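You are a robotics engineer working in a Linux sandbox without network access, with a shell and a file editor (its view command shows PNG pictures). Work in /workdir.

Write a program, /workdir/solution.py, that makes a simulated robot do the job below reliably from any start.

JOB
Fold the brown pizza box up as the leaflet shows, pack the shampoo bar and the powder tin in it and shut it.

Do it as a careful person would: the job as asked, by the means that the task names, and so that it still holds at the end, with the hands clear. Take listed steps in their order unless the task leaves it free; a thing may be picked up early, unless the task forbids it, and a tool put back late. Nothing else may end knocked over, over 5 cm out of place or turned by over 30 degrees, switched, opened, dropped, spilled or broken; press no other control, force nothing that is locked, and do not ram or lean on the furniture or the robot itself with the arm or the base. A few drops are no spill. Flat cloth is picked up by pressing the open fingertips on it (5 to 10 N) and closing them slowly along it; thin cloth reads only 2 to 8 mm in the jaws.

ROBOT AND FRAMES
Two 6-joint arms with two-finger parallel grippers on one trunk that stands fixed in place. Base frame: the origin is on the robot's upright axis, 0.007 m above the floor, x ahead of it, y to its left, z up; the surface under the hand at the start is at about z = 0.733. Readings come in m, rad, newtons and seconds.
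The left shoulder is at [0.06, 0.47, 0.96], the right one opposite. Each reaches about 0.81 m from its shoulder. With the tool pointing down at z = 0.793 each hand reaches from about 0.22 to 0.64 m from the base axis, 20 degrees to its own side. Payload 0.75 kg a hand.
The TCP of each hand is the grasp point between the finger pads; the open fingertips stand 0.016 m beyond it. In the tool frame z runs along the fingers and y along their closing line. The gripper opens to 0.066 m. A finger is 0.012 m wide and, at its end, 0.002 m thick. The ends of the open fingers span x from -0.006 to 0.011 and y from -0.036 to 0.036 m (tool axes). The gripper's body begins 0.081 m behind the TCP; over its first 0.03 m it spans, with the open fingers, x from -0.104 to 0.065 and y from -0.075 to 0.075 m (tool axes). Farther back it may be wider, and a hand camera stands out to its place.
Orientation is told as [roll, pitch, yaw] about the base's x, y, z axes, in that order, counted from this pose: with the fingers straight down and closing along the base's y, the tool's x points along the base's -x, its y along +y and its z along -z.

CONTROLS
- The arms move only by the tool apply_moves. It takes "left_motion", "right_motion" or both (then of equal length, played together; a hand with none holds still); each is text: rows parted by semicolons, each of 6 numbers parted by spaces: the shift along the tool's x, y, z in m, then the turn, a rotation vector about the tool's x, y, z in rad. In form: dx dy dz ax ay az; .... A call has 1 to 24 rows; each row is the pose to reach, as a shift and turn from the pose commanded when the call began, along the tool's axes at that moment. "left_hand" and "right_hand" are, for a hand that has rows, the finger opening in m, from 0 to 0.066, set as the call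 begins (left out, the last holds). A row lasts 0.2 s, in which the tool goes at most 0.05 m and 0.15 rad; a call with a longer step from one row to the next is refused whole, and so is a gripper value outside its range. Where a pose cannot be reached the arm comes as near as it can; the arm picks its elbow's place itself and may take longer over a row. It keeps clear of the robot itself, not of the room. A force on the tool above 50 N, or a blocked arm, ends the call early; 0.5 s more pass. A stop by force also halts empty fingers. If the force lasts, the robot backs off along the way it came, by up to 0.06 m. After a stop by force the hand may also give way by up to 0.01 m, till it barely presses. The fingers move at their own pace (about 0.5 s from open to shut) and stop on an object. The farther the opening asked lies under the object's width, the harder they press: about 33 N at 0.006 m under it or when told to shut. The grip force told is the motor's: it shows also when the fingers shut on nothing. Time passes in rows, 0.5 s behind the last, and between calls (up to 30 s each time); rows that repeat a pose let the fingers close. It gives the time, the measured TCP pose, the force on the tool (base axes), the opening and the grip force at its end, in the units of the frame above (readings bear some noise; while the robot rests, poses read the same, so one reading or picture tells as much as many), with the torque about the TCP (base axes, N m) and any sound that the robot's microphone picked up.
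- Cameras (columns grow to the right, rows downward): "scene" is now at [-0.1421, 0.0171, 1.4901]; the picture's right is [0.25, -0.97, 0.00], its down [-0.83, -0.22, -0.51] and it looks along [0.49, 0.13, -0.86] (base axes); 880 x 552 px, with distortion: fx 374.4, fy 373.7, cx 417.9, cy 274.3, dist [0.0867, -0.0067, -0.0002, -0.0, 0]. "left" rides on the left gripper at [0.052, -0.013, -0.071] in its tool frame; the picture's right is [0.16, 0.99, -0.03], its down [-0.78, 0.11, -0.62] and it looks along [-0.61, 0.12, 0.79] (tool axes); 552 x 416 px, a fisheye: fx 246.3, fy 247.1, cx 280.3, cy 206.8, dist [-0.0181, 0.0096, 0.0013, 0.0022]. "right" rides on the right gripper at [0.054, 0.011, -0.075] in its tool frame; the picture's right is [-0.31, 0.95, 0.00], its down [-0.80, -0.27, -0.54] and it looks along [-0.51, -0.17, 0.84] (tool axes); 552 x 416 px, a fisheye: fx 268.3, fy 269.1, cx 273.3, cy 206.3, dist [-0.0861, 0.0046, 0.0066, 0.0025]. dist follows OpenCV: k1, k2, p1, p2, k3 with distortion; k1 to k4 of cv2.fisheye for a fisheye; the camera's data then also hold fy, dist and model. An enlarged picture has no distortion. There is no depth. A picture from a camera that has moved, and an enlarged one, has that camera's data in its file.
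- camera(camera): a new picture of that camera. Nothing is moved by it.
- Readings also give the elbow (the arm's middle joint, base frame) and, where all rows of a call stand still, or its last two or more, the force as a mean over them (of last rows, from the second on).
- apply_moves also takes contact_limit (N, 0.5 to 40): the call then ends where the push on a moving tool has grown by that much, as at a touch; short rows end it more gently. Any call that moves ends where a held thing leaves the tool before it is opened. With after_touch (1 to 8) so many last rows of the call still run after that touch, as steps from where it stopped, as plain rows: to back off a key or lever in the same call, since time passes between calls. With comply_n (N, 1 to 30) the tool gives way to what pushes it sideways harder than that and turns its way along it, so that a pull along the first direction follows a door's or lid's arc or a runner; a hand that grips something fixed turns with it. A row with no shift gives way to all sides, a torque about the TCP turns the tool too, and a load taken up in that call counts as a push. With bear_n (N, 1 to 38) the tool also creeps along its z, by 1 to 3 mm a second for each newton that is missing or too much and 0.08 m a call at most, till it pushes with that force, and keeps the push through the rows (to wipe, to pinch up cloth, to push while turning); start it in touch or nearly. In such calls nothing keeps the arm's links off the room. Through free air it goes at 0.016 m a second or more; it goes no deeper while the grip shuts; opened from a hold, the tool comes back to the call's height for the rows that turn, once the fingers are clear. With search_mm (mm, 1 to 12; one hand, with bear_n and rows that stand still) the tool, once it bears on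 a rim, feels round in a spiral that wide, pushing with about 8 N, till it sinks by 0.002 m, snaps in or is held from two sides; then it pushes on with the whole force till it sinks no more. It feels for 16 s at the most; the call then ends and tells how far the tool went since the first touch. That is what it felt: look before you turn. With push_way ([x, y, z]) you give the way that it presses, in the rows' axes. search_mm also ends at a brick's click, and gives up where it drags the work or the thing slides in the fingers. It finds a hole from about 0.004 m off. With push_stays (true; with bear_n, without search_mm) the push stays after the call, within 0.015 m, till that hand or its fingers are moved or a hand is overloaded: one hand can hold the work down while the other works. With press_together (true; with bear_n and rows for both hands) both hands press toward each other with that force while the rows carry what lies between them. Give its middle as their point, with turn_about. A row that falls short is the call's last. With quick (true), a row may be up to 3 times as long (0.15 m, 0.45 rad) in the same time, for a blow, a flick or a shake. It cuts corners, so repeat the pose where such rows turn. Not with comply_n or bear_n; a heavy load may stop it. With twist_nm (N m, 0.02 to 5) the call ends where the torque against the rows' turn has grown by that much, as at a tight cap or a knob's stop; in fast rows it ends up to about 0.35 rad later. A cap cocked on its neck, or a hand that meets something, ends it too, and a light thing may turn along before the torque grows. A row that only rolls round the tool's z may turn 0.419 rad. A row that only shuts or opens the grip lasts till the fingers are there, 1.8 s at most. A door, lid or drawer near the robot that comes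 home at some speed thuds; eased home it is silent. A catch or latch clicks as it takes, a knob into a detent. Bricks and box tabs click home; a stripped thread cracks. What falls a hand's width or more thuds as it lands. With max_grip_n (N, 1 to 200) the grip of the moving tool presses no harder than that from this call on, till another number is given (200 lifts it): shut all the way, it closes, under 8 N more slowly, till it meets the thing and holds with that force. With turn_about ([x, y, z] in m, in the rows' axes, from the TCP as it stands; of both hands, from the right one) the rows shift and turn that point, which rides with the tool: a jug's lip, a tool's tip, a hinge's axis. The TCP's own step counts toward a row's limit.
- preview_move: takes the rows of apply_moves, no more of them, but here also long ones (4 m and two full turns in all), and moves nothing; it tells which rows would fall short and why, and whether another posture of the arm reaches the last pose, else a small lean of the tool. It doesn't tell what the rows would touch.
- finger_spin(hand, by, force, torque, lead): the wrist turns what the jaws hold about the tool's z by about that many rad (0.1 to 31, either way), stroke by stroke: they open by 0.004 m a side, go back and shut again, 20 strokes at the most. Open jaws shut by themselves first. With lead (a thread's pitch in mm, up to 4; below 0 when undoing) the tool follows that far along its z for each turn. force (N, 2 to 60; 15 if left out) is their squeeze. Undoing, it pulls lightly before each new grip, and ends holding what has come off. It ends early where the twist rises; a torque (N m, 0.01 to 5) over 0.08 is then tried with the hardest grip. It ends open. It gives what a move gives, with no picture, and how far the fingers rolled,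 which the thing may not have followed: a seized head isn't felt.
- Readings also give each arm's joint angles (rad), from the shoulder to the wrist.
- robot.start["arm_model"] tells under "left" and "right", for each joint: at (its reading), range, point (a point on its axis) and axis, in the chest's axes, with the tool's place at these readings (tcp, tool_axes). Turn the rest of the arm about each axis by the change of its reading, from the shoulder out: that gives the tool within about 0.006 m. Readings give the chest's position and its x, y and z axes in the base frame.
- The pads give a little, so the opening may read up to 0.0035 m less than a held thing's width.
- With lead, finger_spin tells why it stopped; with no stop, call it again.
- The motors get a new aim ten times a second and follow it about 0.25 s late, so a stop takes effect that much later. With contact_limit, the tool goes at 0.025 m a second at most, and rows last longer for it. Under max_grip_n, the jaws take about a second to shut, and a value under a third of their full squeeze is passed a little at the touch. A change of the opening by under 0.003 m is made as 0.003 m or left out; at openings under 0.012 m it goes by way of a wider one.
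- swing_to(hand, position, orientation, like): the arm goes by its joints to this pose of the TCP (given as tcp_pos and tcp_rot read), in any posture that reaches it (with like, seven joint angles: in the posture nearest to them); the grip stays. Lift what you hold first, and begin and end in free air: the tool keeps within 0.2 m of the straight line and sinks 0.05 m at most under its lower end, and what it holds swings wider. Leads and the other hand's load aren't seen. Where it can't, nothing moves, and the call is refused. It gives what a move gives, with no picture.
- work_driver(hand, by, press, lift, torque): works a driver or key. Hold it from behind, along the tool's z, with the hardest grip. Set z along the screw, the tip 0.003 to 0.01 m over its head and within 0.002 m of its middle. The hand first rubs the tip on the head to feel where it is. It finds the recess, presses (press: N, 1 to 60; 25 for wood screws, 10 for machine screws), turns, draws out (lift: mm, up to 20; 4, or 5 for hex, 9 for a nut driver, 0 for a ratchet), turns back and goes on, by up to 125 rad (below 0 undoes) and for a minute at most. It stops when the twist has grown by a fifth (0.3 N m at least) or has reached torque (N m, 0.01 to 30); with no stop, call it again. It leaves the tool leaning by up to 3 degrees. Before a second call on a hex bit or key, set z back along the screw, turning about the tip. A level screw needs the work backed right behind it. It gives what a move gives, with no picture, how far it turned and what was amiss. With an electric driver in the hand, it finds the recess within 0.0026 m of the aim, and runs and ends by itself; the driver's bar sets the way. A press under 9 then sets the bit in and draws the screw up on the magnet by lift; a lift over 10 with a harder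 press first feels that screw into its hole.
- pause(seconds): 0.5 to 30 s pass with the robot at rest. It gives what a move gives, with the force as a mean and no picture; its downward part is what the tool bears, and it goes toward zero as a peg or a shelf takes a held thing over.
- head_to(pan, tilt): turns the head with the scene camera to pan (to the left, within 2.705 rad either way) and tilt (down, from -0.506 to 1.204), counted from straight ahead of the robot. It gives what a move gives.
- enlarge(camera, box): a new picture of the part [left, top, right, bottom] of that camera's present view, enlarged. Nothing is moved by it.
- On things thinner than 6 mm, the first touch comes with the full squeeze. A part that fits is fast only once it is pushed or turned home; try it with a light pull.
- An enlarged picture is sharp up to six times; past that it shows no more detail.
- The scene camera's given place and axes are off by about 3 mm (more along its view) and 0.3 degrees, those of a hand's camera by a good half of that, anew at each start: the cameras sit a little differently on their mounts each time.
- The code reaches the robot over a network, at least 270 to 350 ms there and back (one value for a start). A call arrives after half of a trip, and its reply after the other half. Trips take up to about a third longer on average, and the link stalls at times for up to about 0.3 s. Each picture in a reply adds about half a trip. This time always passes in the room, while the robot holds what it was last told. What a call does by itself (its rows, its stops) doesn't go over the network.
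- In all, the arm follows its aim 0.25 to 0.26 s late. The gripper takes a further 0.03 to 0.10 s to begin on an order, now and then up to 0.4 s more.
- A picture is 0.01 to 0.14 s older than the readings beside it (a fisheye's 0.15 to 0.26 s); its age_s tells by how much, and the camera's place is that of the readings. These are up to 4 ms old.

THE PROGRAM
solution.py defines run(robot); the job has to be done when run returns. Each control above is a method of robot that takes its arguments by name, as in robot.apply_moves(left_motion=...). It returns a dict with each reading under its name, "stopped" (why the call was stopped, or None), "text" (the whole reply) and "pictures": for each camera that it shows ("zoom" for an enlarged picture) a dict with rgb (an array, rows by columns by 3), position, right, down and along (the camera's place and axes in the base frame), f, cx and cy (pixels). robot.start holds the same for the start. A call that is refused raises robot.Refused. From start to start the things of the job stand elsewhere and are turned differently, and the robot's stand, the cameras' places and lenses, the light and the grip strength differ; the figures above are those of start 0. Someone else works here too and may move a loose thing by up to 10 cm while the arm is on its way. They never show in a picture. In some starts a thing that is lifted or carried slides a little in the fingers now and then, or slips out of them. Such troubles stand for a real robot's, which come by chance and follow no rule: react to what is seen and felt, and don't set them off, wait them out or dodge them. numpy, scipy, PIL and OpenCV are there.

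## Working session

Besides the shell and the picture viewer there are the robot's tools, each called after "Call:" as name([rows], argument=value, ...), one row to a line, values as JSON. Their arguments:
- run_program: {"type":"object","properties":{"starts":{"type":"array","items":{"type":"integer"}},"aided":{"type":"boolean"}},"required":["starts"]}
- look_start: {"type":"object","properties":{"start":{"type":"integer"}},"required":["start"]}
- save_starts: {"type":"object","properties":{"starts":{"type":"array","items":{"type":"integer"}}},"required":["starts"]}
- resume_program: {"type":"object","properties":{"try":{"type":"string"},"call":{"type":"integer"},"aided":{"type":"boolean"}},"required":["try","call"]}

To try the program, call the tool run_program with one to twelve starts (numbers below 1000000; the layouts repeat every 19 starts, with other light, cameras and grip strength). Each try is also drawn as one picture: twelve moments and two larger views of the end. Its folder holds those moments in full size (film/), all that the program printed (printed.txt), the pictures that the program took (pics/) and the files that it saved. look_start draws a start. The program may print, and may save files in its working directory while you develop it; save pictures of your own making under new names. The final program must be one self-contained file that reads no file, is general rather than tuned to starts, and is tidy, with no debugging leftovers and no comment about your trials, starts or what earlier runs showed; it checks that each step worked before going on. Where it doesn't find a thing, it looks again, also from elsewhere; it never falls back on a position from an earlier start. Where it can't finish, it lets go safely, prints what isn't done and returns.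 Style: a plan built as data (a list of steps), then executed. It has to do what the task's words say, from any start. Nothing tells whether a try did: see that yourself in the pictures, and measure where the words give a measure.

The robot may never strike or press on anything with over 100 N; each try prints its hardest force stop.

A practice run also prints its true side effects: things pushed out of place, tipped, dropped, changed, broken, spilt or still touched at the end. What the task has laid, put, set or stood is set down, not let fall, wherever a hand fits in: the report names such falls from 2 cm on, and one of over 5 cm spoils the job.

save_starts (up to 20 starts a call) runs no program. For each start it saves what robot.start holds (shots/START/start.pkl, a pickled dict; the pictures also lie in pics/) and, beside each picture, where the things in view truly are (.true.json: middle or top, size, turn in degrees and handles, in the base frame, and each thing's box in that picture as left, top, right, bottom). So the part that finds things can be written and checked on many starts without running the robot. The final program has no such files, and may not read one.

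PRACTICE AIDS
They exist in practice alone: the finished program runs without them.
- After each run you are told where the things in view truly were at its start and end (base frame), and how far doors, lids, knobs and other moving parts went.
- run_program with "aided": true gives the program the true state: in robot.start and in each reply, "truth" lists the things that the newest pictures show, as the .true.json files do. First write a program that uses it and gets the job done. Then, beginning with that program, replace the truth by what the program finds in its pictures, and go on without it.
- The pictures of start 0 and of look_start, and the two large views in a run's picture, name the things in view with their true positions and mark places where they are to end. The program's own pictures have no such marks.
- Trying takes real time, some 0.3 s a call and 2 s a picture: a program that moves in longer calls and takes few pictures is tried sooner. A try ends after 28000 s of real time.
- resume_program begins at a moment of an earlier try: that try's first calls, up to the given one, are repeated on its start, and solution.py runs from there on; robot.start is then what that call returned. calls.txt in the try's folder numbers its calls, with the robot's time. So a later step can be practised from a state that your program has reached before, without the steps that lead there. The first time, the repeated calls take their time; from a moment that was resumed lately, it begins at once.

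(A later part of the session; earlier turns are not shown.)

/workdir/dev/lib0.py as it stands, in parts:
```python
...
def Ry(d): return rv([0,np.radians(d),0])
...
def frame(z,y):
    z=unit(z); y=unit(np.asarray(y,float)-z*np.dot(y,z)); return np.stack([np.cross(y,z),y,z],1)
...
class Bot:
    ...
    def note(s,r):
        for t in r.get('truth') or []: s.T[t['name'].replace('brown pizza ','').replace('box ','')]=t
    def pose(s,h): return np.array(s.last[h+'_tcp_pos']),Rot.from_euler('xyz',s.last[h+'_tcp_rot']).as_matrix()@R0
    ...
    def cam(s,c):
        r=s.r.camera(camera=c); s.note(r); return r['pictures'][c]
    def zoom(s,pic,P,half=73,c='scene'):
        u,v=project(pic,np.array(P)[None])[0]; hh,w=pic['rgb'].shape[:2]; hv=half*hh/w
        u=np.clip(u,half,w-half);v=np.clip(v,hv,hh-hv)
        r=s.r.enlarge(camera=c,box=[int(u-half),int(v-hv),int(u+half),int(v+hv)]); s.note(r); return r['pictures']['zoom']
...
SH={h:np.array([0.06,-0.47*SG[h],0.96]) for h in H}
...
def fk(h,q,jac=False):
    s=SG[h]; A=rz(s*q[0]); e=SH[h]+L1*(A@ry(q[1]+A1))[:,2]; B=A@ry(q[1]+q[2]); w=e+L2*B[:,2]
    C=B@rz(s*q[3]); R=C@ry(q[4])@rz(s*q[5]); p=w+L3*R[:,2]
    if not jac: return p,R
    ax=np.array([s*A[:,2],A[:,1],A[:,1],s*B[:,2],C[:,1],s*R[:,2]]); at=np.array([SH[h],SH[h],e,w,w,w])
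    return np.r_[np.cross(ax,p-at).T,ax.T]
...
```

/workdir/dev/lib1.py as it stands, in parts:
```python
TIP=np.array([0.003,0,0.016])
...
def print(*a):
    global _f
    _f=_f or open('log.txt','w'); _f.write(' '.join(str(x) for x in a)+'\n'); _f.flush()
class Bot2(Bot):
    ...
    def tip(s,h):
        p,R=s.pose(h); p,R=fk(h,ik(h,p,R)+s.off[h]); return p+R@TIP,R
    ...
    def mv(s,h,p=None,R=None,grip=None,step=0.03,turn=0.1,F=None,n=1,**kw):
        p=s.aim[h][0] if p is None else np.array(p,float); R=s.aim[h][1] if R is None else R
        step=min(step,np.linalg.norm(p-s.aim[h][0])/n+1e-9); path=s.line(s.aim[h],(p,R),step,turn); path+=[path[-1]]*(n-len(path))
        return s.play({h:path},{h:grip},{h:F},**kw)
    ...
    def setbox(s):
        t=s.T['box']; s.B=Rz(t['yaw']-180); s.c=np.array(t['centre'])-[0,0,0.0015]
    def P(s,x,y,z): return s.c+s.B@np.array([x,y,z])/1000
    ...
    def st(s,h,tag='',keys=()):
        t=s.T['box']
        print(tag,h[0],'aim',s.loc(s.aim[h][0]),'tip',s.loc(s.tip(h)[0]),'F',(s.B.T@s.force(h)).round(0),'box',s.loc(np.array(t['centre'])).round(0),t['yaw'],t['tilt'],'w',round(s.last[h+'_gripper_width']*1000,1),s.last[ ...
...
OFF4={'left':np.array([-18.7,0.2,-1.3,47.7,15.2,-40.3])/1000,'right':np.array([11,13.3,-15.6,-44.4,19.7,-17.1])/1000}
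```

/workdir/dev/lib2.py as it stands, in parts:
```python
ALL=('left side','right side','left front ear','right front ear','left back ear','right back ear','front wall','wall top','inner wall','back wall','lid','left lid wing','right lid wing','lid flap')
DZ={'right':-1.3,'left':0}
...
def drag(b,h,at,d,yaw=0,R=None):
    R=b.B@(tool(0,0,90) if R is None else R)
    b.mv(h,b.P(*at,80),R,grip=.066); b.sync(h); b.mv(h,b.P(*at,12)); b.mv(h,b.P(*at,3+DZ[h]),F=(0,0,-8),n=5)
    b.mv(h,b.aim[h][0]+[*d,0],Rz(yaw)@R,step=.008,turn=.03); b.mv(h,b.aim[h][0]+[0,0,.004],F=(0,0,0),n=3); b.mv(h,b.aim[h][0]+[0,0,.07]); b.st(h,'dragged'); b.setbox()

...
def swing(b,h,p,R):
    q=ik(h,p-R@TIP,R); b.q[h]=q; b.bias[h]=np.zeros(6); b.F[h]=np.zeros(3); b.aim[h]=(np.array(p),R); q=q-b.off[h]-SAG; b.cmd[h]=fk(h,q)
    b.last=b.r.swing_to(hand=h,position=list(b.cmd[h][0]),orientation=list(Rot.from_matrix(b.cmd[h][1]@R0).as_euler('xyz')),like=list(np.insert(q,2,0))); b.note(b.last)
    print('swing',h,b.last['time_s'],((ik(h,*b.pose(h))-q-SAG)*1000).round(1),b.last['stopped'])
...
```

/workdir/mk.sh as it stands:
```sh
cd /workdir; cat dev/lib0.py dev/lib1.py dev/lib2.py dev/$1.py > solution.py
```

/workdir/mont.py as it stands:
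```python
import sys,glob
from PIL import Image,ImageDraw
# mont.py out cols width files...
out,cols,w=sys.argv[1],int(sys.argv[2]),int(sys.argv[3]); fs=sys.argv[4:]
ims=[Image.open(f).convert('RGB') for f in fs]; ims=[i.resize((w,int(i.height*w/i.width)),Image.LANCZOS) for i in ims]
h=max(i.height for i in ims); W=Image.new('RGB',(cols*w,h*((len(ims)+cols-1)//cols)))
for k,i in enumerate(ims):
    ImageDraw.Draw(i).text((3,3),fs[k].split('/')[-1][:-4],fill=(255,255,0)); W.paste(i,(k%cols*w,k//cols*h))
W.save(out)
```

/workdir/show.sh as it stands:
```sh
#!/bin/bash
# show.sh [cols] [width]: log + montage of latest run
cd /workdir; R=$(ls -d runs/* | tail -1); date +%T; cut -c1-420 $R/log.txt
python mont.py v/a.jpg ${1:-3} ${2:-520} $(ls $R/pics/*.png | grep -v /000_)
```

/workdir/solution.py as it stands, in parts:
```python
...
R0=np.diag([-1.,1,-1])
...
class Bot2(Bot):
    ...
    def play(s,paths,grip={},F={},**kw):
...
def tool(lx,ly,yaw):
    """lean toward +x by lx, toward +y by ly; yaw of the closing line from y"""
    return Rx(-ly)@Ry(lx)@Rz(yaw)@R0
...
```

```bash
cd /workdir && ./show.sh 1 800
```

```text
08:28:24
swing left 1.9 [ 5.4 15.  -1.   2.7  0.7  7.4] None
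swing right 4.0 [4.3 0.1 2.6 1.1 0.3 7.7] None
dragged r aim [34.9  3.1 75.7] tip [35.  -0.4 68.2] F [-1.  2. -3.] box [36.  9.  2.] 179.0 0 w 66.0 0.1 []
swing right 14.9 [ 3.3  0.4 18.9 -4.1 -5.   4.3] None
close r aim [102.5   0.    0.3] tip [103.   -2.    0.4] F [ 7.  3. 30.] box [1. 0. 2.] 179.0 0 w 52.4 14.2 [0.3]
25.5 r aim [101.7  -0.   11.7] tip [99.4 -1.3 12.6] F [ 8.  6. 29.] box [-0.  1.  2.] 178.0 0 w 50.8 13.0 [28.2]
up r aim [107.7   0.   13.7] tip [102.3  -2.8   3.5] F [-7. -5.  2.] box [-6.  1.  2.] 178.0 0 w 60.7 0.0 [8.8]
close r aim [102.2  -0.    0.3] tip [104.8  -2.5   0.7] F [ 7.  3. 19.] box [3. 0. 2.] 178.0 0 w 50.8 11.2 [9.0]
15.0 r aim [102.3  -0.    7. ] tip [102.9  -2.4   7.9] F [ 8.  5. 17.] box [1. 1. 2.] 177.0 0 w 49.9 10.7 [25.4]
30.0 r aim [100.1  -0.   13.2] tip [100.7  -3.1  13.7] F [ 4.  3. 20.] box [-1. -0.  2.] 177.0 0 w 44.1 10.4 [38.5]
45.0 r aim [96.4  0.  18.7] tip [96.3 -2.3 18.6] F [-1. -3. 28.] box [-1. -0.  2.] 177.0 0 w 43.9 10.4 [53.0]
STOP stopped in row 4 (right hand): the held thing left the tool; the commanded pose is now the measured one
['stopped in row 4 (right hand): the held thing left the tool; the commanded pose is now the measured one']
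up r aim [106.9   0.   13.7] tip [106.9   0.1  13.9] F [-8. -6.  2.] box [-3.  1.  2.] 178.0 0 w 58.3 0.0 [23.7]
close r aim [100.5   0.    1.7] tip [99.8  0.   3.1] F [2. 1. 6.] box [-3. -0.  2.] 178.0 0 w 40.4 5.0 [26.1]
15.0 r aim [97.  -0.   6.9] tip [96.3 -0.6  9.5] F [4. 4. 6.] box [-5. -1.  2.] 178.0 0 w 38.4 9.4 [41.9]
30.0 r aim [95.  -0.  11.8] tip [93.1  0.  14.9] F [3. 3. 8.] box [-5. -1.  2.] 178.0 0 w 38.2 9.0 [57.0]
45.0 r aim [91.8  0.  16. ] tip [90.9  2.2 18.3] F [-1. -1. 18.] box [-3. -0.  2.] 178.0 0 w 38.9 10.1 [71.7]
up r aim [101.7   0.   13.7] tip [101.1  -0.7  15.3] F [-6. -6.  2.] box [-6.  1.  2.] 180.0 0 w 48.0 0.2 [36.7]
close r aim [97.8  0.   1.7] tip [95.5  0.2  2.5] F [4. 4. 7.] box [1. 0. 2.] 180.0 0 w 32.3 3.3 [48.6]
15.0 r aim [93.1  0.   5.9] tip [86.   0.4  3.6] F [3. 3. 3.] box [ 5. -1.  2.] -180.0 0 w 2.2 22.9 [101.8]
30.0 r aim [91.5  0.   9.8] tip [86.  -1.3  4.6] F [4. 5. 0.] box [ 6. -3.  2.] 180.0 0 w 2.9 10.9 [112.2]
45.0 r aim [88.9  0.  13.1] tip [85.1 -0.7  6.9] F [ 1. -0. 10.] box [ 4. -4.  2.] -180.0 0 w 8.4 11.5 [119.5]
up r aim [97.7  0.  13.7] tip [97.5  0.  14.6] F [-6. -5.  2.] box [ 2. -2.  2.] -178.0 0 w 40.2 0.1 [66.7]
close r aim [78.   0.   1.7] tip [77.9 -0.4  2.6] F [3. 3. 4.] box [-3. -1.  2.] -178.0 0 w 2.2 14.2 [90.1]
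shut r aim [81.5 -0.   2.7] tip [81.   1.4  8.4] F [-5. -3. -1.] box [0. 2. 6.] -178.0 2 w 1.9 22.7 [88.5]
15 r aim [81.4  0.   4.1] tip [80.3 -0.4  4.1] F [ 7.  5. -2.] box [-1. -1.  2.] -178.0 0 w 1.9 23.1 [101.9]
let go r aim [81.5 -0.   6.7] tip [82.9  0.5  7.5] F [ 4.  4. -4.] box [-1.  0.  2.] -178.0 0 w 30.0 0.1 [66.7]
25 r aim [81.4  0.   4.3] tip [82.1  1.9  8.5] F [ 5.  4. -0.] box [4. 1. 2.] -178.0 0 w 1.9 23.1 [114.1]
let go r aim [81.5 -0.   6.7] tip [81.9  0.4  7.9] F [-1. -0. -3.] box [0. 0. 2.] -177.0 0 w 30.0 0.0 [68.5]
done r aim [81.5 -0.  73.7] tip [81.1 -1.7 74.1] F [ 0.  0. -4.] box [-4.  0.  2.] -177.0 0 w 30.0 0.0 [66.7]
swing right 116.8 [-5.4 19.7  3.3  3.2 -3.9 -5.9] None
["right hand out of reach, approached as far as the arm can: row 3 (row 3: the arm would meet the robot's body; short by 0.003 m and 0.0 rad)"]
["right hand out of reach, approached as far as the arm can: row 1 (row 1: the arm would meet the robot's body; short by 0.009 m and 0.017 rad)"]
close r aim [-102.5    0.     0.3] tip [-105.1   -0.6    3.5] F [-3. -2.  6.] box [16.  6.  2.] -176.0 0 w 18.0 3.8 [-0.0]
25.5 r aim [-85.8  -0.    5.1] tip [-80.    5.6   3.8] F [-5. -3.  6.] box [47. 12.  2.] -177.0 0 w 0.0 0.1 [-0.0]
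up r aim [-90.5   0.   13.7] tip [-82.4  11.1  34.2] F [ 5.  5. -3.] box [48. 10.  2.] -177.0 0 w 26.0 0.1 [-0.0]
close r aim [-102.5   -0.     0.3] tip [-105.9   -0.1    3.1] F [-3. -1.  7.] box [12.  4.  2.] -176.0 0 w 24.1 4.1 [-0.0]
25.5 r aim [-88.6   0.    6.3] tip [-84.7   5.8   3. ] F [-6. -4.  5.] box [45. 11.  2.] -177.0 0 w 0.0 18.7 [-0.0]
up r aim [-93.6   0.   13.7] tip [-86.   10.4  35.5] F [ 5.  5. -3.] box [46. 10.  2.] -177.0 0 w 31.9 0.1 [-0.0]
close r aim [-102.5   -0.     0.3] tip [-107.1    0.     2.5] F [-5. -3. 11.] box [8. 3. 2.] -176.0 0 w 27.9 7.3 [-0.0]
25.5 r aim [-90.4  -0.    7. ] tip [-88.1   7.9   2.7] F [-8. -5.  8.] box [35.  6.  2.] -179.0 0 w 0.0 15.7 [-0.0]
up r aim [-95.4  -0.   13.7] tip [-89.4  10.6  36.3] F [ 5.  5. -3.] box [35.  5.  2.] -179.0 0 w 36.0 0.0 [-0.0]
close r aim [-102.5    0.     0.3] tip [-108.7    0.1    2.3] F [-6. -5. 13.] box [0. 0. 2.] -179.0 0 w 42.3 15.2 [0.7]
25.5 r aim [-97.   -0.    9.8] tip [-94.6   5.7   2.7] F [-7. -5.  5.] box [2. 5. 2.] 180.0 0 w 0.0 0.1 [-0.0]
up r aim [-102.6    0.    13.7] tip [-97.   10.2  36.3] F [ 7.  6. -3.] box [2. 4. 2.] 180.0 0 w 50.3 0.0 [0.0]
close r aim [-102.5    0.     0.3] tip [-110.1    1.9    2.6] F [-4. -4. 12.] box [0. 1. 2.] -180.0 0 w 38.7 11.6 [1.2]
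25.5 r aim [-95.4   0.    9.1] tip [-93.7   6.7   2.7] F [-8. -6.  8.] box [7. 6. 2.] 179.0 0 w 0.0 8.5 [-0.0]
up r aim [-100.8    0.    13.7] tip [-95.1  11.3  36.4] F [ 6.  6. -4.] box [7. 5. 2.] 180.0 0 w 46.5 0.1 [-0.0]
close r aim [-102.5    0.     0.3] tip [-108.6    1.4    2.1] F [-7. -5. 14.] box [2. 2. 2.] 180.0 0 w 37.5 12.1 [-0.0]
25.5 r aim [-94.8   0.    8.9] tip [-92.5   5.9   2.6] F [-8. -7.  9.] box [7. 6. 2.] 179.0 0 w 0.0 0.1 [-0.0]
up r aim [-100.2    0.    13.7] tip [-95.8  11.   36.1] F [ 6.  6. -2.] box [7. 6. 2.] 179.0 0 w 45.1 0.1 [-0.0]
shut r aim [-81.5   0.    2.7] tip [-77.   10.2  23.9] F [-7. -6.  1.] box [7. 6. 2.] 179.0 0 w 0.0 18.2 [-0.0]
20 r aim [-81.4   0.    4.2] tip [-75.7  10.9  25. ] F [-9. -7.  1.] box [7. 6. 2.] 179.0 0 w 0.0 18.1 [-0.0]
let go r aim [-81.5   0.    6.7] tip [-76.4   9.5  27.9] F [ 4.  4. -3.] box [7. 6. 2.] 179.0 0 w 30.0 0.0 [-0.0]
30 r aim [-81.3   0.    4.4] tip [-74.4  14.9  37.1] F [-17. -13.   5.] box [0. 0. 2.] 179.0 0 w 0.0 18.1 [-0.0]
let go r aim [-81.5   0.    6.7] tip [-77.6  10.3  29.1] F [ 5.  6. -4.] box [0. 0. 2.] 179.0 0 w 30.0 0.1 [-0.0]
done r aim [-81.5   0.   73.7] tip [-81.6   8.1  95.3] F [ 1.  1. -3.] box [0. 0. 2.] 179.0 0 w 30.0 0.0 [-0.0]
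```

```bash
cd /workdir && grep -n swing runs/011_start4/calls.txt | cut -c1-100; python - <<'E'
import sys; sys.path.insert(0,'dev')
from lib0 import *
s=pickle.load(open('shots/4/start.pkl','rb'))
print(s['arm_model']['left']['range'],s['arm_model']['right']['range'])
R=pickle.load(open('runs/011_start4/rec.pkl','rb'))[:52]
D=np.array([qc-q for h,qc,q,F,M in R]);T=np.array([-fk(h,q,True).T@np.r_[F,M] for h,qc,q,F,M in R])
ok=abs(D).max(1)>1e-6
for j in range(6):
    k,c=np.polyfit(D[ok,j],T[ok,j],1); print(j,round(k,1),'zero at',round(-c/k*1000,1),'res Nm',np.std(T[ok,j]-k*D[ok,j]-c).round(3),'range',(D[:,j].min()*1000).round(),(D[:,j].max()*1000).round())
E
```

```text
1:1 1.9 s swing_to
2:2 4.0 s swing_to
9:9 14.9 s swing_to
58:58 116.8 s swing_to
[[-3.05433, 3.05433], [-1.81514, 1.22173], [0.0, 0.0], [0.03491, 3.10669], [-3.05433, 3.05433], [-1.8326, 2.19911], [-3.05433, 3.05433]] [[-3.05433, 3.05433], [-1.81514, 1.22173], [0.0, 0.0], [0.03491, 3.10669], [-3.05433, 3.05433], [-1.8326, 2.19911], [-3.05433, 3.05433]]
0 54.5 zero at 1.5 res Nm 0.28 range -19.0 16.0
1 222.2 zero at -9.6 res Nm 2.903 range -34.0 68.0
2 208.4 zero at -5.2 res Nm 0.806 range -23.0 40.0
3 21.3 zero at -2.7 res Nm 0.314 range -9.0 28.0
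4 36.0 zero at 5.8 res Nm 1.177 range -21.0 12.0
5 7.1 zero at 3.0 res Nm 0.092 range -17.0 16.0
```

```bash
cd /workdir && cat >> dev/lib2.py <<'E'
def over(b,h,o,u,L,sign,k,D=40):
    b.setbox()
    o=np.array([*o,DZ[h]]);u=np.array([*u,0.]);n=np.array([0,0,1.]);K=[k]
    def inner(x,z,lean,w):
        l=np.radians(lean); d=np.cos(l)*u-np.sin(l)*n
        return b.P(*(o+x*u+z*n+d*w/2)),b.B@frame(-np.cos(l)*n-np.sin(l)*u,sign*d)
    swing(b,h,*inner(-25,70,0,66))
    b.mv(h,*inner(-25,12,0,66),grip=.066,max_grip_n=200,n=4); b.mv(h,*inner(-D,8,-10,66),n=3); b.mv(h,*inner(-D,3,-10,66),F=(0,0,-12),n=4)
    b.mv(h,*inner(-D,3,-40,66),turn=.05); b.st(h,'leaned',K)
    for w,l in ((55,42),(45,44),(35,46),(25,48),(16,50),(5,50)):
        b.mv(h,*inner(-D,3,-l,w),grip=w/1000,n=3); b.st(h,w,K)
    for F in (20,30,40):
        b.mv(h,F=(0,0,-F),n=3); b.st(h,F,K)
    b.zoom(b.sc,b.P(0,0,30),80)
    b.mv(h,*inner(-D,3,-45,66),F=(0,0,-3),grip=.066,n=4); b.mv(h,*inner(-25,12,0,66)); b.mv(h,*inner(-25,70,0,66)); b.st(h,'up',K)
E
cat > dev/e8.py <<'E'
def run(robot):
    b=Bot2(robot,OFF4); b.sc=b.cam('scene'); b.setbox(); P=b.P; h='right'
    over(b,h,(81.5,0),(1,0),48.1,-1,'left side')
    b.note(robot.pause(seconds=30)); b.st(h,'wait',ALL[:1])
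    b.zoom(b.sc,P(0,0,30),80)
E
./mk.sh e8
```

```text
(no output)
```

Call:
resume_program(try="011_start4", call=57, aided=true)

```text
start 4: the program crashed; ended at 138 s after 15 calls; force stops 1, the hardest at 50 N; side effects: trial box left side is still touched; picture: runs/012_start4/film.png
truly, at the start (base frame, m): brown pizza box middle [0.344, -0.149, 0.746], turned 175.0 degrees; shampoo bar middle [0.433, 0.139, 0.759], turned 73.0 degrees; brown pizza box inside top [0.344, -0.151, 0.748], turned 175.0 degrees; powder tin middle [0.422, 0.228, 0.759], turned 35.0 degrees; brown pizza box right side middle [0.239, -0.14, 0.746], turned to -0.0 degrees (shut 90.0, open 0.0); brown pizza box front wall middle [0.353, -0.049, 0.746], turned to -0.0 degrees (shut 90.0, open 0.0); brown pizza box inner wall middle [0.358, 0.005, 0.746], turned to 0.0 degrees (shut 90.0, open 0.0); brown pizza box back wall middle [0.335, -0.25, 0.746], turned to -0.0 degrees (shut 90.0, open 0.0); brown pizza box right front ear middle [0.248, -0.038, 0.746], turned to -0.0 degrees (shut 90.0, open 0.0); brown pizza box wall top middle [0.356, -0.022, 0.746], turned to -0.0 degrees (shut 90.0, open 0.0); brown pizza box left side middle [0.449, -0.159, 0.746], turned to -0.0 degrees (shut 90.0, open 0.0); brown pizza box right back ear middle [0.23, -0.24, 0.746], turned to 0.0 degrees (shut 90.0, open 0.0); brown pizza box left front ear middle [0.458, -0.057, 0.746], turned to -0.0 degrees (shut 90.0, open 0.0); brown pizza box left back ear middle [0.44, -0.259, 0.746], turned to 0.0 degrees (shut 90.0, open 0.0); goods tray middle [0.444, 0.186, 0.751], turned 0.0 degrees; brown pizza box lid middle [0.326, -0.345, 0.746], turned to 0.0 degrees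 (shut 90.0, open 0.0)
truly, at the end (base frame, m): brown pizza box middle [0.333, -0.137, 0.746], turned -177.0 degrees; shampoo bar middle [0.433, 0.139, 0.759], turned 73.0 degrees; brown pizza box inside top [0.333, -0.139, 0.748], turned -177.0 degrees; powder tin middle [0.422, 0.228, 0.759], turned 35.0 degrees; brown pizza box left side middle [0.417, -0.133, 0.77], turned to 83.5 degrees (shut 90.0, open 0.0); brown pizza box left back ear middle [0.422, -0.234, 0.77], turned to 0.1 degrees (shut 90.0, open 0.0); brown pizza box left front ear middle [0.413, -0.031, 0.77], turned to 0.0 degrees (shut 90.0, open 0.0); brown pizza box back wall middle [0.338, -0.238, 0.746], turned to 0.0 degrees (shut 90.0, open 0.0); brown pizza box front wall middle [0.329, -0.036, 0.746], turned to 0.1 degrees (shut 90.0, open 0.0); brown pizza box wall top middle [0.328, -0.009, 0.747], turned to -0.0 degrees (shut 90.0, open 0.0); brown pizza box inner wall middle [0.326, 0.018, 0.747], turned to -0.0 degrees (shut 90.0, open 0.0); brown pizza box right side middle [0.228, -0.142, 0.747], turned to 1.0 degrees (shut 90.0, open 0.0); brown pizza box left lid wing middle [0.437, -0.332, 0.746], turned to 0.1 degrees (shut 90.0, open 0.0); brown pizza box right back ear middle [0.232, -0.242, 0.747], turned to 0.1 degrees (shut 90.0, open 0.0); brown pizza box lid middle [0.342, -0.333, 0.746], turned to -0.0 degrees (shut 90.0, open 0.0); brown pizza box right front ear middle [0.223, -0.039, 0.747], turned to 0.4 degrees (shut 90.0, open 0.0)
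truly, parts that move: brown pizza box right side turns from 90 (shut) to 0 (open) degrees: -0 at the start, -0 to 1.4 on the way, 1 at the end; brown pizza box front wall turns from 90 (shut) to 0 (open) degrees: -0 at the start, -0 to 0.4 on the way, 0.1 at the end; brown pizza box inner wall turns from 90 (shut) to 0 (open) degrees: 0 at the start, 0 to 0 on the way, -0 at the end; brown pizza box back wall turns from 90 (shut) to 0 (open) degrees: -0 at the start, -0.3 to 0.5 on the way, 0 at the end; brown pizza box right front ear turns from 90 (shut) to 0 (open) degrees: -0 at the start, -0 to 0.5 on the way, 0.4 at the end; brown pizza box wall top turns from 90 (shut) to 0 (open) degrees: -0 at the start, -0 to -0 on the way, -0 at the end; brown pizza box left side turns from 90 (shut) to 0 (open) degrees: -0 at the start, -0 to 119.5 on the way, 83.5 at the end; brown pizza box right back ear turns from 90 (shut) to 0 (open) degrees: 0 at the start, 0 to 0.1 on the way, 0.1 at the end
Traceback (most recent call last):
  File "solution.py", line 220, in run
    over(b,h,(81.5,0),(1,0),48.1,-1,'left side')
    ~~~~^^^^^^^^^^^^^^^^^^^^^^^^^^^^^^^^^^^^^^^^
  File "solution.py", line 215, in over
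    b.mv(h,F=(0,0,-F),n=3); b.st(h,F,K)
    ~~~~^^^^^^^^^^^^^^^^^^
  File "solution.py", line 111, in mv
    return s.play({h:path},{h:grip},{h:F},**kw)
           ~~~~~~^^^^^^^^^^^^^^^^^^^^^^^^^^^^^^
  File "solution.py", line 104, in play
    ok=s.send(out,grip,**kw)
  File "solution.py", line 169, in send
    ok=_send(s,paths,grip,**kw)
  File "solution.py", line 30, in send
    s.last=s.r.apply_moves(**a); s.note(s.last)
           ~~~~~~~~~~~~~~~^^^^^
Refused: row 1 steps farther than a row can; nothing moved
```

```bash
cd /workdir && ./show.sh 2 700
```

```text
08:33:40
swing right 116.7 [-0.2 -0.1 20.8  1.5 -7.5 -0.8] None
leaned r aim [66.8  0.  22.9] tip [65.5 -1.1 24.3] F [-3. -4. 21.] box [-9. -0.  2.] -176.0 0 w 64.0 0.1 [70.8]
55 r aim [61.9 -0.  20.1] tip [65.  -0.7 22.6] F [ 1. -2. 25.] box [-16.  -1.   2.] -175.0 0 w 55.2 2.8 [70.9]
STOP stopped in row 3 (right hand): the held thing left the tool; the commanded pose is now the measured one
['stopped in row 3 (right hand): the held thing left the tool; the commanded pose is now the measured one']
45 r aim [57.7  0.  17.3] tip [63.  -1.9 20.1] F [-1. -0.  4.] box [-32.  -3.   2.] -174.0 0 w 44.2 0.0 [66.1]
35 r aim [53.7 -0.  14.3] tip [62.1 -1.3 20.6] F [ 4. -2. 22.] box [-32.  -3.   2.] -174.0 0 w 40.0 11.1 [68.2]
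25 r aim [49.9 -0.  11. ] tip [60.7 -0.2 25.6] F [ 3. -5. 28.] box [-32.  -1.   2.] -174.0 0 w 31.6 14.5 [75.9]
16 r aim [46.6 -0.   7.8] tip [58.6  1.8 28.8] F [-2. -8. 36.] box [-31.   1.   2.] -175.0 0 w 26.2 23.6 [82.7]
5 r aim [43.1  0.   3.6] tip [58.4  2.6 29.1] F [-3. -9. 42.] box [-31.   2.   2.] -175.0 0 w 25.8 22.4 [83.8]
20 r aim [43.1  0.   3.6] tip [58.4  3.2 29. ] F [-1. -7. 48.] box [-31.   2.   2.] -175.0 0 w 26.0 22.6 [83.9]
STOP stopped in row 2 (right hand): the force on the tool passed its limit at 50 N (the readings are from after the stop); the commanded pose is now the measured one
['stops so far: 1, the hardest at 50 N', 'stopped in row 2 (right hand): the force on the tool passed its limit at 50 N (the readings are from after the stop); the commanded pose is now the measured one']
30 r aim [43.1  0.   3.6] tip [59.3  2.  28.7] F [-1. -0.  2.] box [-30.   7.   2.] -177.0 0 w 27.1 2.8 [83.5]
```

```bash
cd /workdir && python - <<'E'
s=open('dev/lib2.py').read()
i=s.index("    swing(b,h,*inner(-25,70,0,66))")
s=s[:i]+'''    swing(b,h,*inner(-35,70,0,66))
    b.mv(h,*inner(-35,12,0,66),grip=.066,max_grip_n=200,n=4); b.mv(h,*inner(-D,3,-3,66),F=(0,0,-20),n=5)
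    for a,l in ((75,3),(85,8),(97,16),(108,25),(118,33),(128,41),(138,47),(148,48),(158,48),(168,48),(178,48)):
        c,s=np.cos(np.radians(a)),np.sin(np.radians(a));C,S=np.cos(np.radians(l)),np.sin(np.radians(l))
        x,z=D+L*c+1.5*s,L*s-1.5-1.5*c
        w=max(x*C+z*S-.087*(z*C-x*S),(D*s+1.5*c+1.5)/(s*C-c*S))
        if not b.mv(h,*inner(-D,3,-l,w),grip=max(0,w-2.5)/1000,n=4): break
        b.st(h,(a,round(w,1)),K)
    b.cam('left')
    b.mv(h,*inner(-D,3,-45,66),F=(0,0,-3),grip=.066,n=4); b.mv(h,*inner(-25,12,0,66)); b.mv(h,*inner(-25,70,0,66)); b.st(h,'up',K)
def watch(b,h,at,dist=.16,az=None,el=40):
    d=at-SH[h]; az=np.arctan2(d[1],d[0]) if az is None else np.radians(az); el=np.radians(el)
    z=np.array([np.cos(az)*np.cos(el),np.sin(az)*np.cos(el),-np.sin(el)])
    R=frame(z,np.cross([0,0,1.],z))@Ry(35)
    swing(b,h,at-dist*z+R@[-.05,0,.087],R)
'''
open('dev/lib2.py','w').write(s)
E
cat > dev/e8.py <<'E'
def run(robot):
    b=Bot2(robot,OFF4); b.sc=b.cam('scene'); b.setbox(); P=b.P; h='right'
    watch(b,'left',P(60,0,30),.26,-85,25)
    over(b,h,(81.5,0),(1,0),48.1,-1,'left side')
    b.note(robot.pause(seconds=20)); b.st(h,'wait',ALL[:1])
    b.cam('left')
E
./mk.sh e8
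```

```text
(no output)
```

Call:
resume_program(try="011_start4", call=57, aided=true)

```text
start 4: the program crashed; ended at 116 s after 2 calls; force stops 0; side effects: none; picture: runs/013_start4/film.png
truly, at the start (base frame, m): brown pizza box middle [0.344, -0.149, 0.746], turned 175.0 degrees; shampoo bar middle [0.433, 0.139, 0.759], turned 73.0 degrees; brown pizza box inside top [0.344, -0.151, 0.748], turned 175.0 degrees; powder tin middle [0.422, 0.228, 0.759], turned 35.0 degrees; brown pizza box right side middle [0.239, -0.14, 0.746], turned to -0.0 degrees (shut 90.0, open 0.0); brown pizza box front wall middle [0.353, -0.049, 0.746], turned to -0.0 degrees (shut 90.0, open 0.0); brown pizza box inner wall middle [0.358, 0.005, 0.746], turned to 0.0 degrees (shut 90.0, open 0.0); brown pizza box back wall middle [0.335, -0.25, 0.746], turned to -0.0 degrees (shut 90.0, open 0.0); brown pizza box right front ear middle [0.248, -0.038, 0.746], turned to -0.0 degrees (shut 90.0, open 0.0); brown pizza box wall top middle [0.356, -0.022, 0.746], turned to -0.0 degrees (shut 90.0, open 0.0); brown pizza box left side middle [0.449, -0.159, 0.746], turned to -0.0 degrees (shut 90.0, open 0.0); brown pizza box right back ear middle [0.23, -0.24, 0.746], turned to 0.0 degrees (shut 90.0, open 0.0); brown pizza box left front ear middle [0.458, -0.057, 0.746], turned to -0.0 degrees (shut 90.0, open 0.0); brown pizza box left back ear middle [0.44, -0.259, 0.746], turned to 0.0 degrees (shut 90.0, open 0.0); goods tray middle [0.444, 0.186, 0.751], turned 0.0 degrees; brown pizza box lid middle [0.326, -0.345, 0.746], turned to 0.0 degrees (shut 90.0, open 0.0)
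truly, at the end (base frame, m): brown pizza box middle [0.363, -0.142, 0.746], turned -177.0 degrees; shampoo bar middle [0.433, 0.139, 0.759], turned 73.0 degrees; brown pizza box inside top [0.363, -0.144, 0.748], turned -177.0 degrees; powder tin middle [0.422, 0.228, 0.759], turned 35.0 degrees; brown pizza box left side middle [0.454, -0.137, 0.769], turned to 66.7 degrees (shut 90.0, open 0.0); brown pizza box left front ear middle [0.448, -0.035, 0.768], turned to -0.0 degrees (shut 90.0, open 0.0); brown pizza box left back ear middle [0.459, -0.237, 0.768], turned to 0.1 degrees (shut 90.0, open 0.0); brown pizza box front wall middle [0.357, -0.042, 0.746], turned to 0.2 degrees (shut 90.0, open 0.0); brown pizza box back wall middle [0.369, -0.243, 0.746], turned to -0.0 degrees (shut 90.0, open 0.0); brown pizza box wall top middle [0.355, -0.014, 0.747], turned to -0.0 degrees (shut 90.0, open 0.0); brown pizza box inner wall middle [0.354, 0.013, 0.747], turned to -0.0 degrees (shut 90.0, open 0.0); brown pizza box right side middle [0.257, -0.148, 0.747], turned to 1.1 degrees (shut 90.0, open 0.0); brown pizza box left lid wing middle [0.469, -0.336, 0.746], turned to 0.0 degrees (shut 90.0, open 0.0); brown pizza box lid middle [0.374, -0.338, 0.746], turned to 0.0 degrees (shut 90.0, open 0.0); brown pizza box right front ear middle [0.251, -0.046, 0.747], turned to 0.4 degrees (shut 90.0, open 0.0); brown pizza box right back ear middle [0.263, -0.248, 0.747], turned to 0.1 degrees (shut 90.0, open 0.0)
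truly, parts that move: brown pizza box right side turns from 90 (shut) to 0 (open) degrees: -0 at the start, -0 to 1.1 on the way, 1.1 at the end; brown pizza box front wall turns from 90 (shut) to 0 (open) degrees: -0 at the start, -0 to 0.2 on the way, 0.2 at the end; brown pizza box inner wall turns from 90 (shut) to 0 (open) degrees: 0 at the start, 0 to 0 on the way, -0 at the end; brown pizza box back wall turns from 90 (shut) to 0 (open) degrees: -0 at the start, -0 to -0 on the way, -0 at the end; brown pizza box right front ear turns from 90 (shut) to 0 (open) degrees: -0 at the start, -0 to 0.4 on the way, 0.4 at the end; brown pizza box wall top turns from 90 (shut) to 0 (open) degrees: -0 at the start, -0 to -0 on the way, -0 at the end; brown pizza box left side turns from 90 (shut) to 0 (open) degrees: -0 at the start, -0 to 66.7 on the way, 66.7 at the end; brown pizza box right back ear turns from 90 (shut) to 0 (open) degrees: 0 at the start, 0 to 0.1 on the way, 0.1 at the end
Traceback (most recent call last):
  File "solution.py", line 226, in run
    watch(b,'left',P(60,0,30),.26,-85,25)
    ~~~~~^^^^^^^^^^^^^^^^^^^^^^^^^^^^^^^^
  File "solution.py", line 223, in watch
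    swing(b,h,at-dist*z+R@[-.05,0,.087],R)
    ~~~~~^^^^^^^^^^^^^^^^^^^^^^^^^^^^^^^^^
  File "solution.py", line 176, in swing
    b.last=b.r.swing_to(hand=h,position=list(b.cmd[h][0]),orientation=list(Rot.from_matrix(b.cmd[h][1]@R0).as_euler('xyz')),like=list(np.insert(q,2,0))); b.note(b.last)
           ~~~~~~~~~~~~^^^^^^^^^^^^^^^^^^^^^^^^^^^^^^^^^^^^^^^^^^^^^^^^^^^^^^^^^^^^^^^^^^^^^^^^^^^^^^^^^^^^^^^^^^^^^^^^^^^^^^^^^^^^^^^^^^^^^^^^^^^^^^^^^
Refused: it found no way there; nothing moved
```

```bash
cd /workdir && ./show.sh 3 552
```

```text
08:34:44cut: runs/013_start4/log.txt: No such file or directory
```

View /workdir/v/a.jpg

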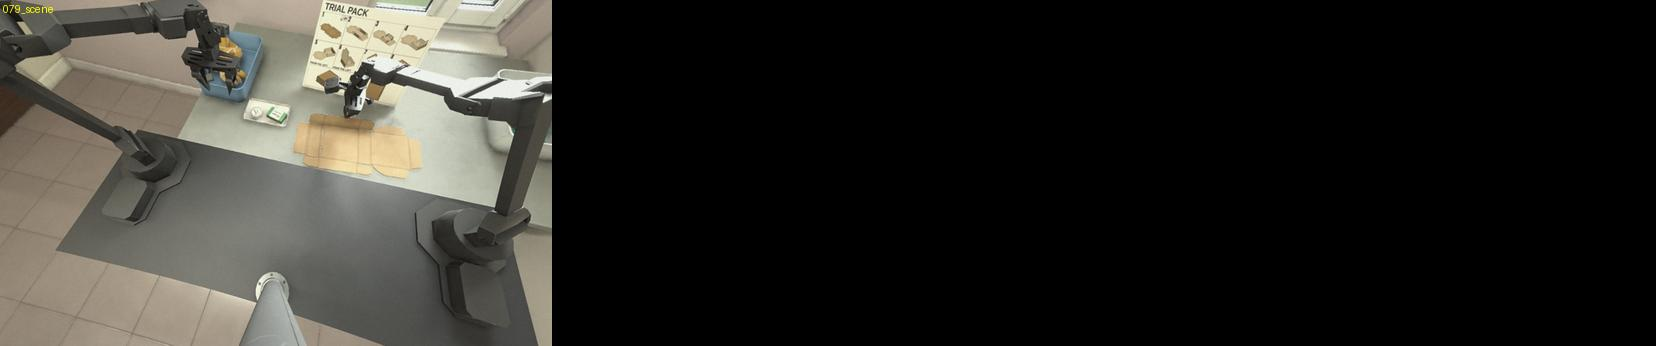

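```bash
cd /workdir && sed -i 's/\.26,-85,25/.38,-85,18/' dev/e8.py && python - <<'E'
s=open('/workdir/dev/lib2.py').read()
s=s.replace("    b.cam('left')\n","    side(b,'left',b.P(60,0,30))\n")
s+='''def side(b,h,at,half=70):
    p,R=b.pose(h); t,Q=b.tip(h); at=p+R@TIP+R@Q.T@(at-t)
    c={'left':([.052,-.013,-.071],[.16,.99,-.03],[-.78,.11,-.62],[-.61,.12,.79]),'right':([.054,.011,-.075],[-.31,.95,0],[-.8,-.27,-.54],[-.51,-.17,.84])}[h]
    b.zoom(b.cam(h) if h not in CAMS else dict(CAMS[h][0],**{k:(p if k=='position' else 0)+R@v for k,v in CAMS[h][1].items()}),at,half,h)
CAMS={}
'''
open('/workdir/dev/lib2.py','w').write(s)
E
cat > show.sh <<'E'
#!/bin/bash
cd /workdir; R=$(ls -d runs/* | tail -1); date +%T; cut -c1-300 $R/log.txt
python mont.py v/a.jpg ${1:-3} ${2:-520} $(ls $R/pics/*${3:-zoom}.png | grep -v /000_)
E
./mk.sh e8
```

```text
(no output)
```

Call:
resume_program(try="011_start4", call=57, aided=true)

```text
start 4: the program ran to its end; ended at 164 s after 20 calls; force stops 0; side effects: none; picture: runs/014_start4/film.png
truly, at the start (base frame, m): brown pizza box middle [0.344, -0.149, 0.746], turned 175.0 degrees; shampoo bar middle [0.433, 0.139, 0.759], turned 73.0 degrees; brown pizza box inside top [0.344, -0.151, 0.748], turned 175.0 degrees; powder tin middle [0.422, 0.228, 0.759], turned 35.0 degrees; brown pizza box right side middle [0.239, -0.14, 0.746], turned to -0.0 degrees (shut 90.0, open 0.0); brown pizza box front wall middle [0.353, -0.049, 0.746], turned to -0.0 degrees (shut 90.0, open 0.0); brown pizza box inner wall middle [0.358, 0.005, 0.746], turned to 0.0 degrees (shut 90.0, open 0.0); brown pizza box back wall middle [0.335, -0.25, 0.746], turned to -0.0 degrees (shut 90.0, open 0.0); brown pizza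 box right front ear middle [0.248, -0.038, 0.746], turned to -0.0 degrees (shut 90.0, open 0.0); brown pizza box wall top middle [0.356, -0.022, 0.746], turned to -0.0 degrees (shut 90.0, open 0.0); brown pizza box left side middle [0.449, -0.159, 0.746], turned to -0.0 degrees (shut 90.0, open 0.0); brown pizza box right back ear middle [0.23, -0.24, 0.746], turned to 0.0 degrees (shut 90.0, open 0.0); brown pizza box left front ear middle [0.458, -0.057, 0.746], turned to -0.0 degrees (shut 90.0, open 0.0); brown pizza box left back ear middle [0.44, -0.259, 0.746], turned to 0.0 degrees (shut 90.0, open 0.0); goods tray middle [0.444, 0.186, 0.751], turned 0.0 degrees; brown pizza box lid middle [0.326, -0.345, 0.746], turned to 0.0 degrees (shut 90.0, open 0.0)
truly, at the end (base frame, m): brown pizza box middle [0.362, -0.138, 0.746], turned -177.0 degrees; shampoo bar middle [0.433, 0.139, 0.759], turned 73.0 degrees; brown pizza box inside top [0.362, -0.14, 0.748], turned -177.0 degrees; powder tin middle [0.422, 0.228, 0.759], turned 35.0 degrees; brown pizza box left side middle [0.447, -0.134, 0.77], turned to 79.7 degrees (shut 90.0, open 0.0); brown pizza box left back ear middle [0.459, -0.233, 0.769], turned to -12.7 degrees (shut 90.0, open 0.0); brown pizza box left front ear middle [0.448, -0.032, 0.769], turned to -12.7 degrees (shut 90.0, open 0.0); goods tray middle [0.444, 0.186, 0.751], turned 0.0 degrees; brown pizza box back wall middle [0.368, -0.239, 0.746], turned to -0.0 degrees (shut 90.0, open 0.0); brown pizza box front wall middle [0.356, -0.038, 0.746], turned to 0.2 degrees (shut 90.0, open 0.0); brown pizza box inner wall middle [0.353, 0.016, 0.747], turned to -0.0 degrees (shut 90.0, open 0.0); brown pizza box wall top middle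 [0.354, -0.011, 0.747], turned to -0.1 degrees (shut 90.0, open 0.0); brown pizza box right side middle [0.256, -0.145, 0.747], turned to 1.1 degrees (shut 90.0, open 0.0); brown pizza box left lid wing middle [0.468, -0.332, 0.746], turned to 0.0 degrees (shut 90.0, open 0.0); brown pizza box lid middle [0.373, -0.334, 0.746], turned to 0.0 degrees (shut 90.0, open 0.0); brown pizza box right back ear middle [0.262, -0.245, 0.747], turned to 1.1 degrees (shut 90.0, open 0.0)
truly, parts that move: brown pizza box right side turns from 90 (shut) to 0 (open) degrees: -0 at the start, -0 to 1.1 on the way, 1.1 at the end; brown pizza box front wall turns from 90 (shut) to 0 (open) degrees: -0 at the start, -0 to 0.2 on the way, 0.2 at the end; brown pizza box inner wall turns from 90 (shut) to 0 (open) degrees: 0 at the start, 0 to 0 on the way, -0 at the end; brown pizza box back wall turns from 90 (shut) to 0 (open) degrees: -0 at the start, -0 to 1 on the way, -0 at the end; brown pizza box right front ear turns from 90 (shut) to 0 (open) degrees: -0 at the start, -0 to 0.4 on the way, 0.3 at the end; brown pizza box wall top turns from 90 (shut) to 0 (open) degrees: -0 at the start, -0.1 to -0 on the way, -0.1 at the end; brown pizza box left side turns from 90 (shut) to 0 (open) degrees: -0 at the start, -0 to 139.6 on the way, 79.7 at the end; brown pizza box right back ear turns from 90 (shut) to 0 (open) degrees: 0 at the start, 0 to 1.1 on the way, 1.1 at the end
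```

```bash
cd /workdir && ./show.sh 2 500
```

```text
08:36:06
swing left 118.2 [  7.7  -3.6  20.  -12.9  -3.7  11.7] None
swing right 119.3 [-6.8 -0.6  5.8  1.5 -3.7 -6.9] None
(75, np.float64(52.5)) r aim [67.7  0.   3.1] tip [69.4 -5.3  4.1] F [ 7.  3. 20.] box [ 1. -0.  2.] -177.0 0 w 49.2 0.0 [75.9]
(85, np.float64(48.2)) r aim [65.4  0.   5.1] tip [67.4 -5.1  6. ] F [ 7.  3. 20.] box [ 1. -0.  2.] -177.0 0 w 45.4 0.1 [84.9]
(97, np.float64(44.0)) r aim [62.7  0.   7.8] tip [64.1 -4.9  8.6] F [ 8.  5. 19.] box [ 1. -0.  2.] -177.0 0 w 40.4 0.1 [98.1]
(108, np.float64(40.4)) r aim [59.8  0.  10.2] tip [60.7 -4.  11.3] F [ 6.  4. 20.] box [ 1. -0.  2.] -177.0 0 w 36.3 0.1 [111.7]
(118, np.float64(36.3)) r aim [56.7  0.  11.6] tip [57.6 -3.7 12.4] F [ 2. -1. 23.] box [ 1. -0.  2.] -177.0 0 w 32.3 0.0 [122.4]
(128, np.float64(32.1)) r aim [53.6  0.  12.2] tip [54.4 -3.  12.5] F [-1. -5. 32.] box [ 1. -0.  2.] -177.0 0 w 27.1 0.1 [133.4]
(138, np.float64(27.2)) r aim [50.8 -0.  11.6] tip [56.  -2.4 11.8] F [ 5. -0. 29.] box [ 1. -0.  2.] -177.0 0 w 21.7 0.1 [136.6]
STOP stopped in row 3 (right hand): the held thing left the tool; the commanded pose is now the measured one
['stopped in row 3 (right hand): the held thing left the tool; the commanded pose is now the measured one']
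up r aim [89.5  0.  68.7] tip [85.2 -1.5 59.8] F [ 0.  0. -3.] box [-1.  4.  2.] -177.0 0 w 66.0 0.0 [79.7]
wait r aim [89.5  0.  68.7] tip [85.2 -1.5 59.8] F [ 0.  0. -3.] box [-1.  4.  2.] -177.0 0 w 66.0 0.0 [79.7]
```

View /workdir/v/a.jpg

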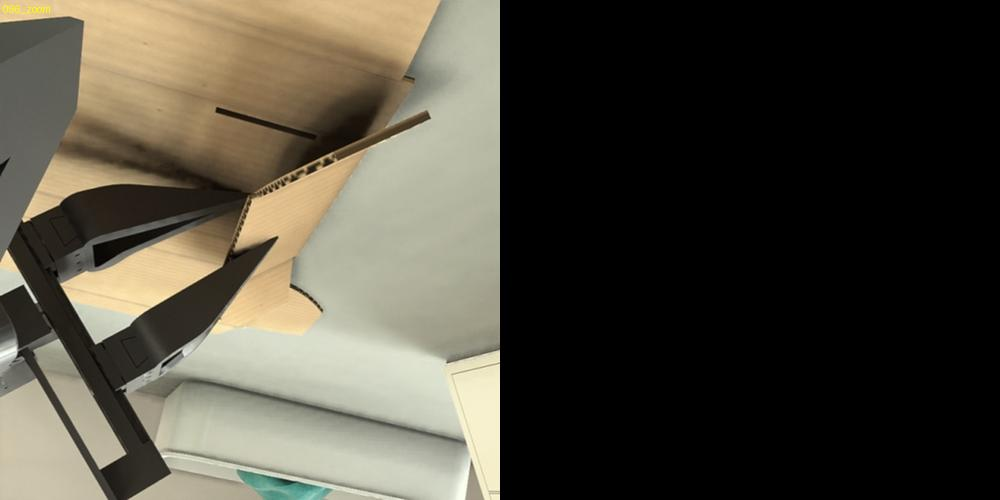

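```bash
cd /workdir && cat >> dev/lib2.py <<'E'
def ratchet(b,h,o,u,L,sign,k,goal,gap=4,cycles=7):
    o=np.array([*o,DZ[h]]);u=np.array([*u,0.]);n=np.array([0,0,1.]);K=[k] if isinstance(k,str) else k
    def inner(x,z,lean,w):
        l=np.radians(lean); d=np.cos(l)*u-np.sin(l)*n
        return b.P(*(o+x*u+z*n+d*w/2)),b.B@frame(-np.cos(l)*n-np.sin(l)*u,sign*d)
    ok=False
    for i in range(cycles):
        b.setbox(); a0=sum(b.T[x]['now'] for x in K); w=gap+L*np.cos(np.radians(a0)); w0=max(20,min(66,w+8)); l0=3 if a0<4 else 0
        if not ok: swing(b,h,*inner(-gap-2,60,l0,w0))
        N,F=(16,26) if a0<4 else (12,16) if a0<20 else (10,10) if a0<30 else (200,8)
        b.mv(h,*inner(-gap-2,12,l0,w0),grip=w0/1000,max_grip_n=200,n=2)
        b.mv(h,*inner(-gap-2,3,l0,w0),step=.003)
        b.mv(h,F=(0,0,-F),n=3)
        b.mv(h,*inner(-gap-2,3,l0,w+2 if a0<30 else w/2),grip=0.0,max_grip_n=min(N,16),n=6); b.st(h,'close',K)
        w=b.last[h+'_gripper_width']*1000
        if w<12: break
        top=25 if a0<4 else 45
        ok=b.play({h:[inner(-gap,3,l0-a,w) for a in np.linspace(0,top,24)]}); b.st(h,top,K)
        w0=min(66,w+10)
        ok&=b.play({h:[inner(-gap,3+k*.5,l0-top+k*3,w0) for k in range(4)]},{h:w0/1000},{h:(0,0,0)},max_grip_n=200)
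        ok&=b.mv(h,*inner(-gap,15 if ok and i<cycles-1 else 60,0,w0),n=4); b.st(h,'up',K)
    if not goal: return
    b.setbox()
    b.mv(h,*inner(-1.5,4,0,3),F=(0,0,-5),grip=0.0,max_grip_n=200,n=4); b.st(h,'shut',K)
    b.mv(h,*inner(-3,4,-goal,3),turn=.05); b.st(h,goal,K)
    b.mv(h,*inner(-1.5,5,5,3),F=(0,0,0),turn=.08); b.mv(h,*inner(-15,8,0,40),grip=.04,n=3)
    b.mv(h,*inner(-15,75,0,40)); b.st(h,'done',ALL[:6]); b.setbox()
def hold(b,h,at,R,F=22):
    swing(b,h,b.P(*at,70),b.B@R); b.mv(h,b.P(*at,12),grip=.066); b.mv(h,b.P(*at,6+DZ[h]),n=2); b.mv(h,F=(0,0,-F),n=5); b.st(h,'hold')
def release(b,h,up=.07):
    b.mv(h,F=(0,0,0),n=4); b.mv(h,b.aim[h][0]+[0,0,up])
def ear(b,h,sx,sy,R,top=140,r=36):
    k=('left' if sx>0 else 'right'); a=np.radians(b.T[k+' side']['now']); K=[k+' side',k+(' front' if sy>0 else ' back')+' ear']
    up=np.array([sx*np.cos(a),0,np.sin(a)]); n=np.array([-sx*np.sin(a),0,np.cos(a)]); d=np.array([0,sy,0.])
    def at(e,z=0):
        e=np.radians(e); return b.P(*(np.array([sx*81.5,sy*73.3,1.5+z])+up*26+r*(d*np.cos(e)+n*np.sin(e))-11*(n*np.cos(e)-d*np.sin(e)))),b.B@R
    swing(b,h,*at(-25,45)); b.mv(h,grip=0.0,n=3); b.mv(h,*at(-25))
    b.play({h:[at(e) for e in np.linspace(-25,90,16)]}); b.st(h,90,K)
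    b.play({h:[at(e) for e in np.linspace(90,top,8)]}); b.st(h,top,K)
    b.play({h:[at(e) for e in np.linspace(top,70,6)]+[at(70,25),at(70,50)]}); b.st(h,'ear',K); b.setbox()
E
cat > dev/e9.py <<'E'
def run(robot):
    b=Bot2(robot,OFF4); b.setbox(); P=b.P; h='right'
    swing(b,'left',np.array([.3,.3,.98]),R0)
    swing(b,h,P(0,0,80),b.B@tool(0,0,90))
    drag(b,h,(0,0),(.05,-.02),5)
    ratchet(b,h,(81.5,0),(1,0),48.1,-1,'left side',48)
    ratchet(b,h,(-81.5,0),(-1,0),48.1,1,'right side',48)
    swing(b,h,P(0,-100,90),b.B@tool(0,0,90))
    hold(b,'left',(0,162),tool(0,0,-90)@Ry(-36))
    for sx,sy in((1,-1),(-1,-1),(-1,1),(1,1)): ear(b,h,sx,sy,tool(0,0,90)@Ry(-10))
    b.zoom(b.sc,P(0,0,30),110)
    release(b,'left')
    swing(b,h,P(0,-100,150),b.B@tool(0,0,90))
    b.zoom(b.sc,P(0,0,30),110)
E
./mk.sh e9; python - <<'E'
exec(open('/workdir/solution.py').read())
import builtins; builtins.print(tool(0,0,-90)@Ry(-36), tool(0,0,90)@Ry(-10))
E
```

```text
[[-0.      1.      0.    ]
 [ 0.809   0.     -0.5878]
 [-0.5878  0.     -0.809 ]] [[-0.     -1.      0.    ]
 [-0.9848  0.      0.1736]
 [-0.1736  0.     -0.9848]]
```

```bash
cd /workdir && sed -i 's/tool(0,0,90)@Ry(-10)/tool(-6,-12,-90)/' dev/e9.py && ./mk.sh e9
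```

```text
(no output)
```

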